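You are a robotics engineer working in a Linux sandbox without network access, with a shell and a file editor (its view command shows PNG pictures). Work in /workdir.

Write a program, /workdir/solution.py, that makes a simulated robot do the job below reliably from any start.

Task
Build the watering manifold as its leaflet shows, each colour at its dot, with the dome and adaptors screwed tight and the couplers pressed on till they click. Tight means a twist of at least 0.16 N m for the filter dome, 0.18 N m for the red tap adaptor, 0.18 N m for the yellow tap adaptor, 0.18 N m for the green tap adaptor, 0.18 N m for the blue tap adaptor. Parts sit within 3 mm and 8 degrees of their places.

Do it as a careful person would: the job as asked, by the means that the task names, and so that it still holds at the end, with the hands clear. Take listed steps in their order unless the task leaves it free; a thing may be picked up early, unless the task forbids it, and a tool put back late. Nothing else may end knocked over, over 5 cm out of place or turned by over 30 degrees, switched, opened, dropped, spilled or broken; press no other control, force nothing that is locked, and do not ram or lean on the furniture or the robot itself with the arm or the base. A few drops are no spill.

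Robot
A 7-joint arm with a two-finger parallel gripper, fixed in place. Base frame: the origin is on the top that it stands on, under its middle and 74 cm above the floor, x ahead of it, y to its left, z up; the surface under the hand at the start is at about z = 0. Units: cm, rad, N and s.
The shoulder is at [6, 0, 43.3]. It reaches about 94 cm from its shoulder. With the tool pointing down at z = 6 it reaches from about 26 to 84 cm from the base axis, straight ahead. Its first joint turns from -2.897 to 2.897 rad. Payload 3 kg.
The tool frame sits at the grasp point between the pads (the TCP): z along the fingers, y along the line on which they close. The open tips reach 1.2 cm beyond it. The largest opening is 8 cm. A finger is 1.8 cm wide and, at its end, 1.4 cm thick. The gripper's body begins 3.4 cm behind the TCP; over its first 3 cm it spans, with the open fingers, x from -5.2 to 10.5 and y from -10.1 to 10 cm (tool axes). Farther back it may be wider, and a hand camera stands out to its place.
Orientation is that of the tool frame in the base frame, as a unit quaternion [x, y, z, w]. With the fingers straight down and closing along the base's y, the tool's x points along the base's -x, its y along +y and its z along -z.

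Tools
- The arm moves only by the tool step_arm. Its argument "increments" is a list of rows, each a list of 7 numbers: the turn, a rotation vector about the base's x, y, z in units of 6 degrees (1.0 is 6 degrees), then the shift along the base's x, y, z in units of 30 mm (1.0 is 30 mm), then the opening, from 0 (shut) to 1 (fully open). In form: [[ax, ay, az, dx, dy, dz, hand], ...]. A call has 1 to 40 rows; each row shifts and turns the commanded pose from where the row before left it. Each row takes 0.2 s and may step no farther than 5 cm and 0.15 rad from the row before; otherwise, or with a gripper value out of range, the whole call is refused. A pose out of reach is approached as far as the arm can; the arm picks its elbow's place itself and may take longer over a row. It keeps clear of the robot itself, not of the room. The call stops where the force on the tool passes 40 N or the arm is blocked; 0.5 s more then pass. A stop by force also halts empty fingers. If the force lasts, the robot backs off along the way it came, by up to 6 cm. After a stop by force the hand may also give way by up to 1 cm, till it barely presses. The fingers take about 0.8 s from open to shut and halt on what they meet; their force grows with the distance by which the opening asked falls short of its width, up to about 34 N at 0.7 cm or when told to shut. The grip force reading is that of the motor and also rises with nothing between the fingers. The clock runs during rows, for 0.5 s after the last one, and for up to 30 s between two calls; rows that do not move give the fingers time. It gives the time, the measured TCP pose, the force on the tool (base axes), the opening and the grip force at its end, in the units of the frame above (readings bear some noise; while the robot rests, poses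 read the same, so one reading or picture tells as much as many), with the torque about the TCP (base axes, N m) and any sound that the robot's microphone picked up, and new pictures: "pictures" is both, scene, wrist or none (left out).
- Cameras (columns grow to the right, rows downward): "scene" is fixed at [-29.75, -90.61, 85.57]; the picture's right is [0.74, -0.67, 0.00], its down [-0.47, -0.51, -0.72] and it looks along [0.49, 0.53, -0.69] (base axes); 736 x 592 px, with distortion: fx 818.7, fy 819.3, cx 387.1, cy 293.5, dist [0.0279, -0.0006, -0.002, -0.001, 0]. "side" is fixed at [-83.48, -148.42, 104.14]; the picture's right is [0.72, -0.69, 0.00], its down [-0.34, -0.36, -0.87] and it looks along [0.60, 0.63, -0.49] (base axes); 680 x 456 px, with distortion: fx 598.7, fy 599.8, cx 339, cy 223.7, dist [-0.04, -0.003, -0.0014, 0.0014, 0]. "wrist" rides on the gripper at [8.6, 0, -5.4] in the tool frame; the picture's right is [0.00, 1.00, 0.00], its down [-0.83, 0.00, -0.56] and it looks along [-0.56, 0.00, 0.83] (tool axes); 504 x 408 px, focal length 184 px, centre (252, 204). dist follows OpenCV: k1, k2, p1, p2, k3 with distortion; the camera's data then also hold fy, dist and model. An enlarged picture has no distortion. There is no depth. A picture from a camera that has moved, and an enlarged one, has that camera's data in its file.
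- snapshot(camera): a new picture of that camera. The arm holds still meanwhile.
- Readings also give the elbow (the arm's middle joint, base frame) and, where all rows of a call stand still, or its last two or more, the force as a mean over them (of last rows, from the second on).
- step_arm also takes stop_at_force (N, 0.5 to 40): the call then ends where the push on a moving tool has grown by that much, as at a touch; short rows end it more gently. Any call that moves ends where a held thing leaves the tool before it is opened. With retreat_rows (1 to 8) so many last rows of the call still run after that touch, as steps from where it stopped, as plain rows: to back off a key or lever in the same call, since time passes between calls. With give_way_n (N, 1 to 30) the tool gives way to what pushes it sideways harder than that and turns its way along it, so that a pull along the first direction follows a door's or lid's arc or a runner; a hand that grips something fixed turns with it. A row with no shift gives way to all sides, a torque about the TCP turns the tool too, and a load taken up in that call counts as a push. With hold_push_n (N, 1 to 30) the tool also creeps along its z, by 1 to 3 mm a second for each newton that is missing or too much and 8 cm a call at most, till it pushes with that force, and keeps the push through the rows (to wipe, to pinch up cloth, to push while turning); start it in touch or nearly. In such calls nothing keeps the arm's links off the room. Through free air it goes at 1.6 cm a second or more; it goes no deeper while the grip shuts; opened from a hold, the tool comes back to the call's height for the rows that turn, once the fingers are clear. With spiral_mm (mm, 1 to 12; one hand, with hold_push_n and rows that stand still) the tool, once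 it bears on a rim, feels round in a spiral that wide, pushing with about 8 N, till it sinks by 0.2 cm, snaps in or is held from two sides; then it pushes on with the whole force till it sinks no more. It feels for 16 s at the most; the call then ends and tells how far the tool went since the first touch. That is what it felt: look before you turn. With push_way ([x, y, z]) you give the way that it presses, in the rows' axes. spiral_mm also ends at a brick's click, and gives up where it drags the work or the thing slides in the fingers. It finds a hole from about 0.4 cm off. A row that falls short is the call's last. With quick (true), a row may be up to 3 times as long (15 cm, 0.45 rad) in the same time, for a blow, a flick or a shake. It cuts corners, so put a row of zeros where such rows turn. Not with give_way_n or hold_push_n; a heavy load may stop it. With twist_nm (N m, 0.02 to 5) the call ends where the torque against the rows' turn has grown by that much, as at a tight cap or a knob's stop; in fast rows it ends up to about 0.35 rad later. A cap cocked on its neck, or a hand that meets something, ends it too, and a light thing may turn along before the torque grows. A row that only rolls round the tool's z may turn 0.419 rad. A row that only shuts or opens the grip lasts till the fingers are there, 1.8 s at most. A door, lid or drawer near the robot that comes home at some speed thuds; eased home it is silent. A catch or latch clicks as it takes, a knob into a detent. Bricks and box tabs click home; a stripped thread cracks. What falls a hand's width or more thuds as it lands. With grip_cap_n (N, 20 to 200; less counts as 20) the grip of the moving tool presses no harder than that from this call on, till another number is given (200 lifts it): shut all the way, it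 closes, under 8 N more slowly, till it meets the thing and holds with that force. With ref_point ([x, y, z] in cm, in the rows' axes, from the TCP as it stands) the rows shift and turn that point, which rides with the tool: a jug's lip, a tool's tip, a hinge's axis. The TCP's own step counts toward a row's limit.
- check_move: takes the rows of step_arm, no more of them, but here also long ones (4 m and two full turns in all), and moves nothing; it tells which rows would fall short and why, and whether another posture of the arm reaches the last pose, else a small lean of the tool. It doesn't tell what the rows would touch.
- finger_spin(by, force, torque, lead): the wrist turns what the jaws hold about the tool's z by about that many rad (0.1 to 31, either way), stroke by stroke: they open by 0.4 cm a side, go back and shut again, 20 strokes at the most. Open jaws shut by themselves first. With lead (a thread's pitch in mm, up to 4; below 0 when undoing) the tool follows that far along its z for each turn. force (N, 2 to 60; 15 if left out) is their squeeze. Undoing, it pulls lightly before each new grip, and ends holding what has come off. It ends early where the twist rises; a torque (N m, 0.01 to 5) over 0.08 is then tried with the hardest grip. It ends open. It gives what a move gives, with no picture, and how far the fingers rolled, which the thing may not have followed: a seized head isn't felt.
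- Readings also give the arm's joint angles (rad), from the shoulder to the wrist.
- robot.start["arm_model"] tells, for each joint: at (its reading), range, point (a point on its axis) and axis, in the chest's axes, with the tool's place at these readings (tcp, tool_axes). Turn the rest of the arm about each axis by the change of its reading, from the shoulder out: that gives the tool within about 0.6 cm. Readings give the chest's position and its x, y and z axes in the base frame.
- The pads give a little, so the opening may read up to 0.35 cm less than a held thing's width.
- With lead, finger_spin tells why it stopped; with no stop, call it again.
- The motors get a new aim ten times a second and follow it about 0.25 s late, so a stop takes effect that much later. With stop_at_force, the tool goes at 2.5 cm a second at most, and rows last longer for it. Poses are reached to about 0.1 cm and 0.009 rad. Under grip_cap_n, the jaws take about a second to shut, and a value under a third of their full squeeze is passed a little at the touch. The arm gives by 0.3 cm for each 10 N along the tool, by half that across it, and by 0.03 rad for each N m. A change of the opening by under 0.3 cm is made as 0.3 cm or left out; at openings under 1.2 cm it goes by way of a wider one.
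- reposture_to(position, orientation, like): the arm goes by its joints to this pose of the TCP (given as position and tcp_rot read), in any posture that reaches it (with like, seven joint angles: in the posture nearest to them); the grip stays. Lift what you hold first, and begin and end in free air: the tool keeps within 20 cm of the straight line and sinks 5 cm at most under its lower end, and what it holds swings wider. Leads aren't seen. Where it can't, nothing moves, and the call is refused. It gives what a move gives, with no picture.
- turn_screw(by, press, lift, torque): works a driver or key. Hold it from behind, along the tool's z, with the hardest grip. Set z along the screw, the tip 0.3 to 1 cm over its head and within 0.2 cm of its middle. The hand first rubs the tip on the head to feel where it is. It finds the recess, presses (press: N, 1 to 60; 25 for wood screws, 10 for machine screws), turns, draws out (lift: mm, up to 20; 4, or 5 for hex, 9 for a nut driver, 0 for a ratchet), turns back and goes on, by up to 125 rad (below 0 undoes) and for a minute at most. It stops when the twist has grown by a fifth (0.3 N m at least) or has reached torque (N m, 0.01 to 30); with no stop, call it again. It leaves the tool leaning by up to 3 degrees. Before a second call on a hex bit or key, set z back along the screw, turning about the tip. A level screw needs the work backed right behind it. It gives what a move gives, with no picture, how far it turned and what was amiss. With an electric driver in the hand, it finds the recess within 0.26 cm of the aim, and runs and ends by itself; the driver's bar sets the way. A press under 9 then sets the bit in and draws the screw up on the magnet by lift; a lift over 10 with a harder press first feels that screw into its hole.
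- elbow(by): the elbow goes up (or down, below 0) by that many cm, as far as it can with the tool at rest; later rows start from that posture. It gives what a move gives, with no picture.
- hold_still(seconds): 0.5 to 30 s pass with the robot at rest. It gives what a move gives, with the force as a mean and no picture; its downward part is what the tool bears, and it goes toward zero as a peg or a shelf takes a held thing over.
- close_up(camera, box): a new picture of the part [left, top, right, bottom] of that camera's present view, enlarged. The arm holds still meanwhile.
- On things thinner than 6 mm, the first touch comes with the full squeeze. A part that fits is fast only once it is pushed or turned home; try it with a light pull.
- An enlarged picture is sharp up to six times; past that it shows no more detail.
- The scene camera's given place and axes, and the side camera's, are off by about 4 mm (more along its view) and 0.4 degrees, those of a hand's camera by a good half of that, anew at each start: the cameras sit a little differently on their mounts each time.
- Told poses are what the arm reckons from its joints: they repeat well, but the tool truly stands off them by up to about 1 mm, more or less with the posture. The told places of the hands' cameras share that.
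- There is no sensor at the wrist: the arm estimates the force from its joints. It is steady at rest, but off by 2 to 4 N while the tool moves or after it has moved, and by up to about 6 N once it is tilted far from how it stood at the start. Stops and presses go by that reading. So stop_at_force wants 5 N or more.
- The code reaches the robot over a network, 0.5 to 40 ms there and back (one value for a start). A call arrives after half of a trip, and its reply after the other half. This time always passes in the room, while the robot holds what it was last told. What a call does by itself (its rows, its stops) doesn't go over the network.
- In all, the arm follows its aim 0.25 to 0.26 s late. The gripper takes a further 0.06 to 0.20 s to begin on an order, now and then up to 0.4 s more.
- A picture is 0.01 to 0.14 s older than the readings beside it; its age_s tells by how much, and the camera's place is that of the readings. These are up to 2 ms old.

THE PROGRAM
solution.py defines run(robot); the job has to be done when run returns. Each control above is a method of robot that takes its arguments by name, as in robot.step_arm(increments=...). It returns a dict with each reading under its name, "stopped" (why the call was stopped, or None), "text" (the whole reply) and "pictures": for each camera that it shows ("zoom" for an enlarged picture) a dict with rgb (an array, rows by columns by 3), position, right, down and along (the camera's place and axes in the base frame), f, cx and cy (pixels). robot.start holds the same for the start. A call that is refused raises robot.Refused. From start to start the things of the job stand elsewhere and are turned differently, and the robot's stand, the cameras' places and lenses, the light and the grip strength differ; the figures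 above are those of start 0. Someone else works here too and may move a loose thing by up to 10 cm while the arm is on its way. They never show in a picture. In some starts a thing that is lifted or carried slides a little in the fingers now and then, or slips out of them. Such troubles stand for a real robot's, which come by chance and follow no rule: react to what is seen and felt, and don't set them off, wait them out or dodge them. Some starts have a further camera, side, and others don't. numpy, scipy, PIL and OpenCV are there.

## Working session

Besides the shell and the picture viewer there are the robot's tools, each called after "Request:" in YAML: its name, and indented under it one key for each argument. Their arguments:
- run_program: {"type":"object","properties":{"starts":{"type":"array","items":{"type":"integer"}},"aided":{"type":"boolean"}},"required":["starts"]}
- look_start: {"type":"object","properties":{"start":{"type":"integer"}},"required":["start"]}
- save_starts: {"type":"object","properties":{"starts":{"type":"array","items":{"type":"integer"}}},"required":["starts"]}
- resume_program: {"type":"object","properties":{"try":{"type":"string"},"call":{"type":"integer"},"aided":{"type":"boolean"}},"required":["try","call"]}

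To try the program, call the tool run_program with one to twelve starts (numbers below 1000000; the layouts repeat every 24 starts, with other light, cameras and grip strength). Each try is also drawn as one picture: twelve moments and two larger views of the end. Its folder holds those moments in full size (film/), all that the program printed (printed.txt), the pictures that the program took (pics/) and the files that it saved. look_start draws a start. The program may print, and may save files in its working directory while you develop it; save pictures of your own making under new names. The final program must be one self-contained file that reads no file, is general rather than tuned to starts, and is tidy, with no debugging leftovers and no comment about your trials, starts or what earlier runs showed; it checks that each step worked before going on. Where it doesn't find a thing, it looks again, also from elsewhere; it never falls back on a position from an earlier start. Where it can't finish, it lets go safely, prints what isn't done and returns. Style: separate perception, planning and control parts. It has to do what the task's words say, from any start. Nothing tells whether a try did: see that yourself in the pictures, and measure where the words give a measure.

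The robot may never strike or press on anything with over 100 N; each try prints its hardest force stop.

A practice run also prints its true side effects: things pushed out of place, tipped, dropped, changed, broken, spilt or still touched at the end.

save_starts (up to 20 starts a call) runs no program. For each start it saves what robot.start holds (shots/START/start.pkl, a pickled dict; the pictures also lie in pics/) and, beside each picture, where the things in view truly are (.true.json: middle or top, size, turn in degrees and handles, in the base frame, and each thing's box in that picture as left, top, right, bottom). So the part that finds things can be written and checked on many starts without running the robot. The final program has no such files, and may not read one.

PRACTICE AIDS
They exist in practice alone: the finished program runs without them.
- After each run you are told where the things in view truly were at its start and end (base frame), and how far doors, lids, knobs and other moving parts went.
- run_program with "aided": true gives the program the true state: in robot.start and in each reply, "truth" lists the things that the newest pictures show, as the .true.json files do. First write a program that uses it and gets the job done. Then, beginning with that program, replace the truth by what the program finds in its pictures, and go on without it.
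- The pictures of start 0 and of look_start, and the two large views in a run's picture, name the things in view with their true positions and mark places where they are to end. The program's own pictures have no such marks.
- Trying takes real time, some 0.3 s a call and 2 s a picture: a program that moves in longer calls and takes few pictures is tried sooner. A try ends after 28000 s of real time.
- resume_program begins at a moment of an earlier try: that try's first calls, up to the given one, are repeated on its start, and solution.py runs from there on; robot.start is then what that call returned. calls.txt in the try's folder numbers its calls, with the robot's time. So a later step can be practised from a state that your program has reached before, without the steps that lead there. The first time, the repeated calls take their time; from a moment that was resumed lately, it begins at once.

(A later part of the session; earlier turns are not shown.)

View /workdir/dev/m1.png

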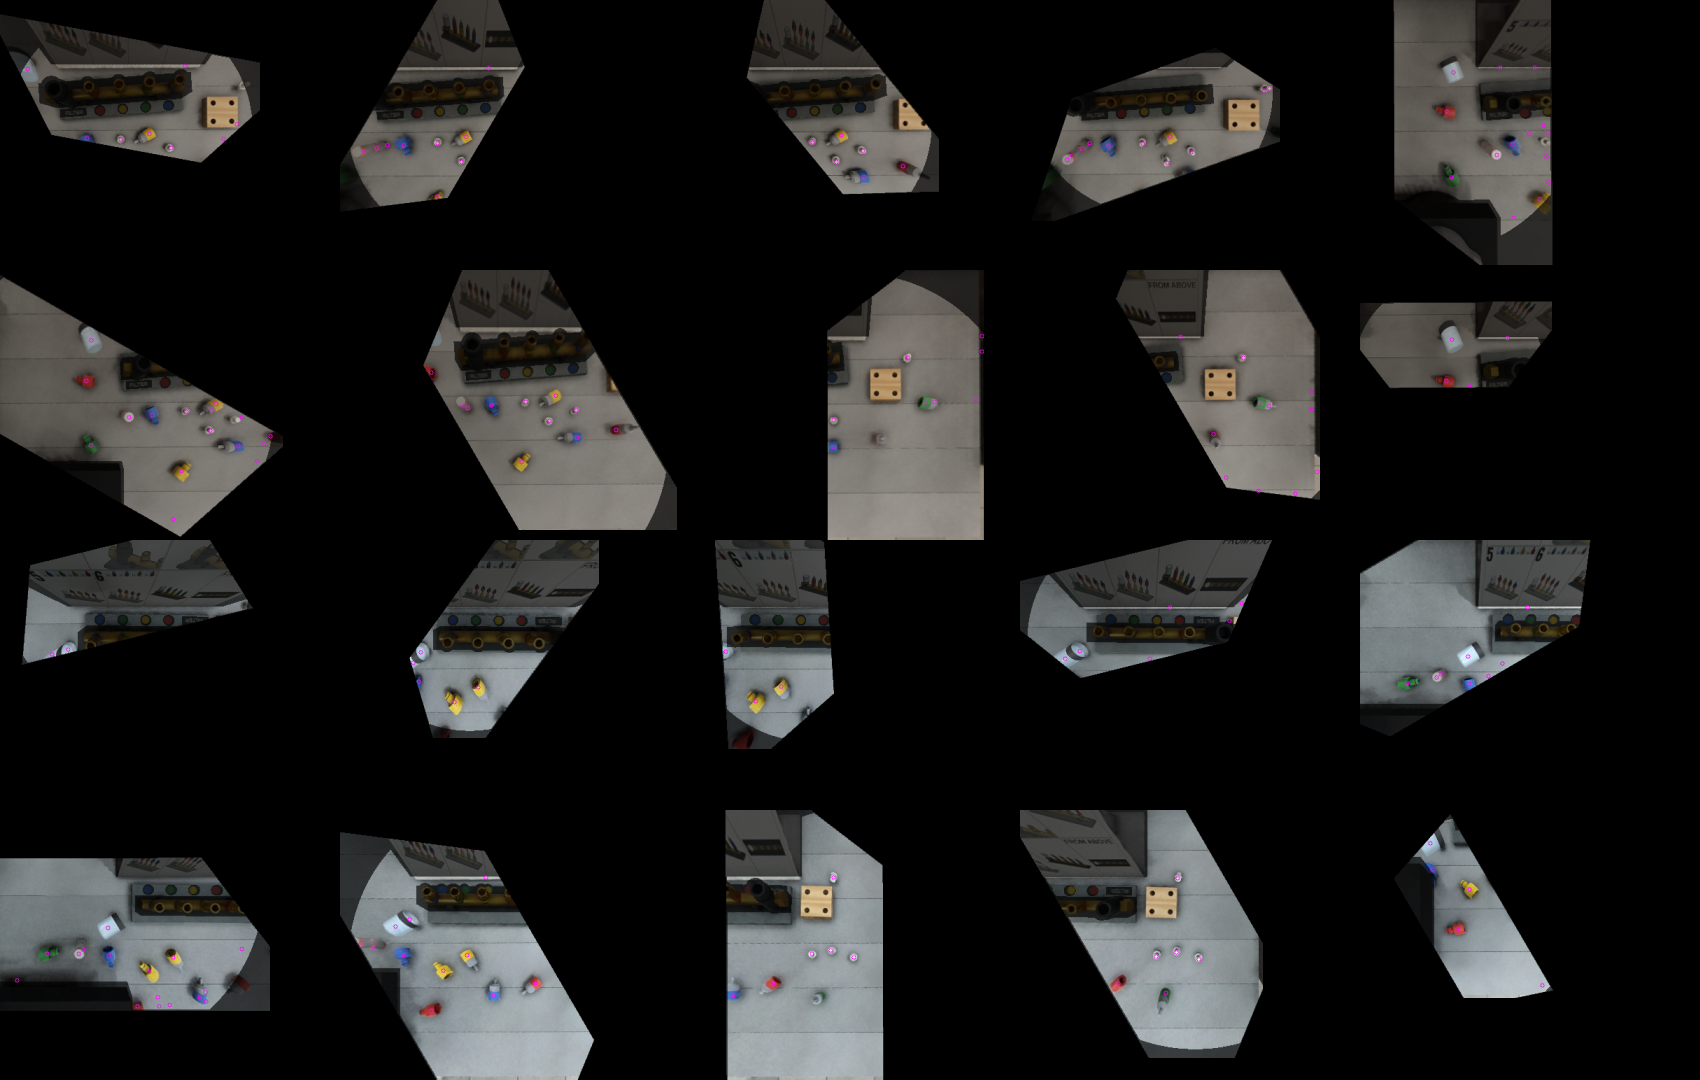

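```bash
cd /workdir/dev; ls -la . src; wc -l src/*.py; cat mk.sh lib.sh last.sh; cat src/00_head.py src/10_kit.py
```

```text
.:
total 5808
drwxr-xr-x 3 agent agent    4096 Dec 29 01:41 .
drwxr-xr-x 7 agent agent    4096 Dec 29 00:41 ..
-rw-r--r-- 1 agent agent    2894 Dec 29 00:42 base.py
-rw-r--r-- 1 agent agent    3326 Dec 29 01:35 c1.py
-rw-r--r-- 1 agent agent     236 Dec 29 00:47 cal0.pkl
-rw-r--r-- 1 agent agent    1898 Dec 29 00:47 cal0.py
-rw-r--r-- 1 agent agent    1498 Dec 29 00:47 dims.py
-rw-r--r-- 1 agent agent     909 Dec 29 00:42 e1.py
-rw-r--r-- 1 agent agent    1631 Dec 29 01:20 e10.py
-rw-r--r-- 1 agent agent    1845 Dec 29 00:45 e2.py
-rw-r--r-- 1 agent agent    1889 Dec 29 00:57 e3.py
-rw-r--r-- 1 agent agent    1569 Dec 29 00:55 e4.py
-rw-r--r-- 1 agent agent     882 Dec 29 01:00 e5.py
-rw-r--r-- 1 agent agent     531 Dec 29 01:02 e6.py
-rw-r--r-- 1 agent agent     303 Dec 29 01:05 e7.py
-rw-r--r-- 1 agent agent     795 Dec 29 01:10 e8.py
-rw-r--r-- 1 agent agent    1194 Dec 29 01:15 e9.py
-rwxr-xr-x 1 agent agent      92 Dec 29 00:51 last.sh
-rw-r--r-- 1 agent agent   58004 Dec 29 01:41 lib.py
-rwxr-xr-x 1 agent agent      51 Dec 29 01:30 lib.sh
-rw-r--r-- 1 agent agent   17979 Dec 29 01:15 lib0.py
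-rw-r--r-- 1 agent agent  834073 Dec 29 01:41 m1.png
-rw-r--r-- 1 agent agent 2528061 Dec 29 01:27 m2.png
-rw-r--r-- 1 agent agent 2343424 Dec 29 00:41 m3.png
-rwxr-xr-x 1 agent agent      69 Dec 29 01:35 mk.sh
-rw-r--r-- 1 agent agent     535 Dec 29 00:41 montage.py
-rw-r--r-- 1 agent agent    1601 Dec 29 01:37 off.py
-rw-r--r-- 1 agent agent    1899 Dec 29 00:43 pic.py
drwxr-xr-x 2 agent agent    4096 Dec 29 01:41 src
-rw-r--r-- 1 agent agent     904 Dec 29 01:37 t10.py
-rw-r--r-- 1 agent agent    1839 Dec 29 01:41 t11.py
-rw-r--r-- 1 agent agent     784 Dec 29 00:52 t2.py
-rw-r--r-- 1 agent agent    1746 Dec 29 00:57 t3.py
-rw-r--r-- 1 agent agent     384 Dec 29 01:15 t5.py
-rw-r--r-- 1 agent agent    1162 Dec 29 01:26 t6.py
-rw-r--r-- 1 agent agent    1432 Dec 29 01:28 t7.py
-rw-r--r-- 1 agent agent    1044 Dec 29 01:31 t8.py
-rw-r--r-- 1 agent agent     604 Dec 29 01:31 t9.py
-rw-r--r-- 1 agent agent     820 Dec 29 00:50 t_kin.py
-rw-r--r-- 1 agent agent     375 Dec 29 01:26 truths.py
-rw-r--r-- 1 agent agent    4387 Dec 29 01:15 xbase.py

src:
total 84
drwxr-xr-x 2 agent agent  4096 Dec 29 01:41 .
drwxr-xr-x 3 agent agent  4096 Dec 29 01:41 ..
-rw-r--r-- 1 agent agent  5087 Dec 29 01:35 00_head.py
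-rw-r--r-- 1 agent agent  7896 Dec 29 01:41 10_kit.py
-rw-r--r-- 1 agent agent 11942 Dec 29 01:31 20_view.py
-rw-r--r-- 1 agent agent 13253 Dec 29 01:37 22_parts.py
-rw-r--r-- 1 agent agent  4488 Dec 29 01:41 23_stock.py
-rw-r--r-- 1 agent agent  1655 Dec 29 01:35 24_eyes.py
-rw-r--r-- 1 agent agent  5830 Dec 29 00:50 30_arm.py
-rw-r--r-- 1 agent agent  4749 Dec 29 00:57 31_paths.py
-rw-r--r-- 1 agent agent  3104 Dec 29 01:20 50_driver.py
  136 src/00_head.py
  187 src/10_kit.py
  243 src/20_view.py
  226 src/22_parts.py
   82 src/23_stock.py
   36 src/24_eyes.py
  121 src/30_arm.py
   90 src/31_paths.py
   72 src/50_driver.py
 1193 total
#!/bin/bash
cd /workdir/dev; cat src/[0-5]*.py "$@" > ../solution.py
#!/bin/bash
cd /workdir/dev; cat src/*.py > lib.py
#!/bin/bash
D=$(ls -d /workdir/runs/* | tail -1); echo $D; cut -c1-${1:-400} $D/printed.txt
"""Build the watering manifold: screen, dome, inserts, adaptors and couplers, in the leaflet's order.

Lengths are in cm, angles in rad unless named degrees; poses are 4 x 4 matrices in the base frame.
The file runs from geometry and the kit's shapes through perception, planning and control to the job.
"""
from dataclasses import dataclass, field, replace
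from functools import cache, cached_property
from itertools import product

import cv2
import numpy as np
from scipy.optimize import least_squares
from scipy.spatial.transform import Rotation


class Trouble(Exception):
    """A step did not work out."""


# ======================================================================================
# Geometry
# ======================================================================================

X, Y, Z = np.eye(3)


def unit(v):
    v = np.asarray(v, float)
    return v / np.maximum(np.linalg.norm(v, axis=-1, keepdims=True), 1e-12)


def spin(axis, angle):
    """Rotation matrices about a unit axis, for one angle or an array of them."""
    angle = np.asarray(angle, float)[..., None, None]
    cross = np.cross(np.eye(3), axis)
    return np.eye(3) + np.sin(angle) * cross + (1 - np.cos(angle)) * (cross @ cross)


def pose(rotation=np.eye(3), position=(0, 0, 0)):
    rotation, position = np.asarray(rotation, float), np.asarray(position, float)
    result = np.zeros(np.broadcast_shapes(rotation.shape[:-2], position.shape[:-1]) + (4, 4))
    result[..., :3, :3], result[..., :3, 3], result[..., 3, 3] = rotation, position, 1
    return result


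def flat_pose(x, y, yaw):
    return pose(spin(Z, yaw), (x, y, 0))


def axis_pose(position, axis):
    """A pose whose z is the given axis."""
    z = unit(axis)
    y = unit(np.cross(Z, z)) if abs(z[2]) < 0.9 else unit(np.cross(z, X))
    return pose(np.column_stack([np.cross(y, z), y, z]), position)


def inverse(frame):
    back = np.swapaxes(frame[..., :3, :3], -1, -2)
    return pose(back, -(back @ frame[..., :3, 3:])[..., 0])


def carry(frame, points):
    """Points given in a frame (or in each of a stack of frames), in the frame's parent."""
    points = np.asarray(points, float)
    if frame.ndim == 2:
        return points @ frame[:3, :3].T + frame[:3, 3]
    return points @ np.swapaxes(frame[..., :3, :3], -1, -2) + frame[..., None, :3, 3]


def shifted(frame, offset):
    return pose(frame[..., :3, :3], frame[..., :3, 3] + offset)


def yaw_of(frame):
    return np.arctan2(frame[1, 0], frame[0, 0])


def angle_between(a, b):
    return np.arccos(np.clip(np.sum(unit(a) * unit(b), axis=-1), -1, 1))


def turn_between(a, b):
    """The rotation vector that takes the orientation of pose a to that of pose b."""
    return Rotation.from_matrix(b[:3, :3] @ a[:3, :3].T).as_rotvec()


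def wrapped(angle):
    return (angle + np.pi) % (2 * np.pi) - np.pi


@dataclass
class Solid:
    """A box (three half sizes) or a cylinder along z (radius and half length) about its pose."""
    pose: np.ndarray
    half: tuple
    margin: float = 0.0

    def distance(self, points):
        local = np.abs((points - self.pose[:3, 3]) @ self.pose[:3, :3])
        if len(self.half) == 2:
            local = np.stack([np.hypot(local[..., 0], local[..., 1]), local[..., 2]], axis=-1)
        beyond = local - self.half
        outside = np.sqrt(np.square(np.maximum(beyond, 0)).sum(axis=-1))
        return outside + np.minimum(beyond.max(axis=-1), 0) - self.margin

    def cuts(self, start, end):
        """Whether the straight lines from start to end pass through the solid."""
        start, end = ((points - self.pose[:3, 3]) @ self.pose[:3, :3] for points in (start, end))
        run, half = end - start + 1e-9, np.array(self.half) + self.margin
        sides = slice(0, 3) if len(half) == 3 else slice(2, 3)
        shares = np.stack([(sign * half[-(sides.stop - sides.start):] - start[..., sides]) / run[..., sides]
                           for sign in (-1, 1)])
        enter, leave = shares.min(axis=0).max(axis=-1), shares.max(axis=0).min(axis=-1)
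        if len(half) == 2:
            square = np.sum(run[..., :2] ** 2, axis=-1)
            nearest = -np.sum(start[..., :2] * run[..., :2], axis=-1) / square
            room = half[0] ** 2 - np.sum((start[..., :2] + nearest[..., None] * run[..., :2]) ** 2, axis=-1)
            chord = np.sign(room) * np.sqrt(np.abs(room) / square)
            enter, leave = np.maximum(enter, nearest - chord), np.minimum(leave, nearest + chord)
        return np.maximum(enter, 0) < np.minimum(leave, 1)


def ring(radius, z, count):
    angles = np.linspace(0, 2 * np.pi, count, endpoint=False)
    return np.column_stack([radius * np.cos(angles), radius * np.sin(angles), np.full(count, z)])


def box(frame, low, high, margin=0.0):
    low, high = np.array(low, float), np.array(high, float)
    return Solid(frame @ pose(position=(low + high) / 2), tuple((high - low) / 2), margin)


def post(frame, radius, bottom, top, x=0.0, y=0.0, margin=0.0):
    return Solid(frame @ pose(position=(x, y, (bottom + top) / 2)), (radius, (top - bottom) / 2), margin)


# ======================================================================================
# The kit and the bench
# ======================================================================================

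COLOURS = ('red', 'yellow', 'green', 'blue')


@dataclass(eq=False)
class Shape:
    """A turned part. Its outline runs from the middle of its bottom round to that of its top,
    as (radius, height, paint of the face that starts there); 'own' is the part's own colour."""
    name: str
    outline: tuple
    rests: tuple        # tilts of the axis, in degrees, at which it stays put on the bench
    barrel: tuple       # radius, bottom and top of the stretch that is gripped from the side
    hold: float         # height of the TCP over the part's bottom when it is held from above

    @cached_property
    def profile(self):
        return np.array([corner[:2] for corner in self.outline], float)

    @cached_property
    def length(self):
        return self.profile[:, 1].max()

    @cached_property
    def radius(self):
        return self.profile[:, 0].max()

    @cached_property
    def middle(self):
        return np.array([0, 0, self.length / 2])

    @cached_property
    def hull(self):
        return np.vstack([ring(radius, z, 12) for radius, z in self.profile if radius > 0])

    def resting(self, place, tilt, heading, level=0.0):
        """The pose with its middle over a place, its axis tilted towards a heading, on a level surface."""
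        axis = spin(Z, heading) @ (np.sin(tilt), 0, np.cos(tilt))
        lowest = np.min((self.profile[:, 1] - self.length / 2) * np.cos(tilt) - self.profile[:, 0] * np.sin(tilt))
        return axis_pose(np.array([*place[:2], level - lowest]) - self.length / 2 * axis, axis)


SCREEN = Shape('filter screen', (
    (0, 0, 'light'), (1.12, 0, 'light'), (1.25, 0.15, 'orange'), (1.25, 0.6, 'grey'), (1.25, 2.8, 'orange'),
    (1.25, 3.2, 'grey'), (1.25, 5.4, 'orange'), (1.25, 5.85, 'light'), (1.12, 6.0, 'light'), (0, 6.0, None)),
    rests=(0, 90), barrel=(1.25, 0.0, 6.0), hold=5.2)
DOME = Shape('filter dome', (
    (0, 1.5, 'dim'), (2.05, 1.5, 'black'), (2.05, 0, 'black'), (2.4, 0, 'black'), (2.4, 1.6, 'black'),
    (2.3, 1.7, 'pale'), (2.3, 6.1, 'pale'), (2.0, 6.4, 'pale'), (0, 6.4, None)),
    rests=(0, 90, 180), barrel=(2.4, 0.0, 6.2), hold=5.0)
INSERT = Shape('flow insert', (
    (0, 0, 'white'), (0.62, 0, 'white'), (0.72, 0.1, 'white'), (0.72, 1.15, 'white'), (1.1, 1.15, 'white'),
    (1.1, 1.45, 'white'), (0.65, 1.45, 'white'), (0.65, 2.4, 'white'), (0.57, 2.5, 'white'), (0, 2.5, None)),
    rests=(0, 71, 116, 180), barrel=(1.1, 1.15, 1.45), hold=2.8)
ADAPTOR = Shape('tap adaptor', (
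    (0, 2.0, 'own'), (1.3, 2.0, 'own'), (1.3, 0, 'own'), (1.6, 0, 'own'), (1.6, 2.5, 'own'), (1.48, 2.7, 'own'),
    (0.78, 2.7, 'own'), (0.78, 4.25, 'black'), (0.78, 4.5, 'own'), (0.78, 4.7, 'own'), (0.55, 5.0, 'own'),
    (0, 5.0, None)),
    rests=(0, 90), barrel=(1.6, 0.0, 2.5), hold=2.3)
COUPLER = Shape('hose coupler', (
    (0, 2.3, 'dim'), (0.9, 2.3, 'own'), (0.9, 0, 'own'), (1.5, 0, 'own'), (1.5, 2.4, 'own'), (1.36, 2.4, 'grey'),
    (1.36, 3.7, 'grey'), (0.8, 4.35, 'grey'), (0.36, 4.35, 'grey'), (0.42, 5.45, 'grey'), (0.3, 6.0, 'grey'),
    (0, 6.0, None)),
    rests=(0, 90), barrel=(1.5, 0.0, 3.7), hold=3.7)


@dataclass(eq=False)
class Part:
    shape: Shape
    colour: str
    pose: np.ndarray
    match: float = 1.0      # how well it agreed with the picture

    @property
    def axis(self):
        return self.pose[:3, 2]

    @property
    def middle(self):
        return carry(self.pose, self.shape.middle)

    @property
    def tilt(self):
        return angle_between(self.axis, Z)

    def solids(self, margin=0.0):
        profile = self.shape.profile
        thin = profile[:, 0] < 0.6 * self.shape.radius
        waist = profile[~thin, 1].max()
        pieces = [post(self.pose, self.shape.radius, 0, waist, margin=margin)]
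        if waist < self.shape.length:
            pieces.append(post(self.pose, profile[thin & (profile[:, 1] > waist), 0].max(), waist,
                               self.shape.length, margin=margin))
        return pieces


# The manifold's frame lies under its middle, x running from the filter to the last outlet.
PLATE_TOP = 1.5
RIM_HEIGHT = 7.5
HOUSING_X = -13.5
OUTLET_X = np.array([-6.0, 0.5, 7.0, 13.5])
DOTS = np.array([(x, -4.0, PLATE_TOP) for x in OUTLET_X])
DOT_RADIUS = 1.1

# The bench's frame lies at the middle of the leaflet's foot, y pointing behind the leaflet.
LEAFLET_WIDTH, LEAFLET_HEIGHT, LEAFLET_LEAN = 42.0, 29.7, 0.47
BENCH_HALF_WIDTH, BENCH_FRONT, BENCH_BACK = 55.0, -58.0, 19.0
BLOCK_HEIGHT = 1.8


def leaflet_face(bench):
    """A frame in the leaflet's face: x along its foot, y up its slope, z towards the reader."""
    return bench @ pose(spin(X, np.pi / 2 - LEAFLET_LEAN))


@dataclass(eq=False)
class Seat:
    """A place on the manifold. The heights are those of the part's bottom."""
    shape: Shape
    colour: str
    x: float
    home: float         # when it is home
    entered: float      # it has found its bore or thread if it gets this far down
    mouth: float        # where it first meets anything
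    fastening: str      # 'drop', 'press', 'screw' or 'click'
    twist: float = 0.0  # N m that count as tight
    filled: bool = False

    def __str__(self):
        owner = self.colour or ('' if self.x == HOUSING_X else f'outlet {list(OUTLET_X).index(self.x) + 1}')
        return f'{owner} {self.shape.name}'.strip()


def seats_in_order(dot_colours):
    outlets = list(zip(OUTLET_X, dot_colours))
    return ([Seat(SCREEN, None, HOUSING_X, 6.0, 6.3, RIM_HEIGHT, 'drop'),
             Seat(DOME, None, HOUSING_X, 6.3, 7.15, 12.0, 'screw', 0.16)]
            + [Seat(INSERT, None, x, 6.35, 7.1, RIM_HEIGHT, 'press') for x, _ in outlets]
            + [Seat(ADAPTOR, colour, x, 6.4, 7.15, 8.9, 'screw', 0.18) for x, colour in outlets]
            + [Seat(COUPLER, colour, x, 9.1, 9.8, 11.4, 'click') for x, colour in outlets])


@dataclass
class World:
    """What is known of the bench and of the things on it."""
    manifold: np.ndarray
    bench: np.ndarray
    block: Solid = None
    loose: list = field(default_factory=list)
    seats: list = field(default_factory=list)

    def on_seat(self, seat, bottom=None):
        frame = self.manifold @ pose(position=(seat.x, 0, seat.home if bottom is None else bottom))
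        return Part(seat.shape, seat.colour, frame)

    def leaflet(self):
        half = LEAFLET_WIDTH / 2
        return box(leaflet_face(self.bench), (-half, 0, -9), (half, LEAFLET_HEIGHT, 0), margin=0.5)

    def walls(self):
        return [box(self.bench, (-300, BENCH_BACK, 0), (300, 300, 300)),
                box(self.bench, (-300, -300, 0), (-BENCH_HALF_WIDTH, 300, 300)),
                box(self.bench, (BENCH_HALF_WIDTH, -300, 0), (300, 300, 60))]

    def plate(self):
        return box(self.manifold, (-18, -5.5, 0), (18, 5.5, PLATE_TOP))

    def pipework(self, without=None):
        """The manifold above its plate, with the parts that are on it."""
        frame = self.manifold
        return ([box(frame, (-18, -1.9, PLATE_TOP), (16.8, 1.9, 5.5)),
                 post(frame, 2.3, PLATE_TOP, 5.9, x=HOUSING_X), post(frame, 1.95, 5.9, RIM_HEIGHT, x=HOUSING_X)]
                + [post(frame, 1.3, 5.5, RIM_HEIGHT, x=x) for x in OUTLET_X]
                + [solid for seat in self.seats if seat.filled and seat is not without
                   for solid in self.on_seat(seat).solids()])

    def fixtures(self):
        return [self.leaflet(), self.plate()] + self.pipework() + ([self.block] if self.block else [])

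    def solids(self, without=None):
        """Everything that stands on the bench or round it."""
        return (self.walls() + self.fixtures()
                + [solid for part in self.loose if part is not without for solid in part.solids()])
```

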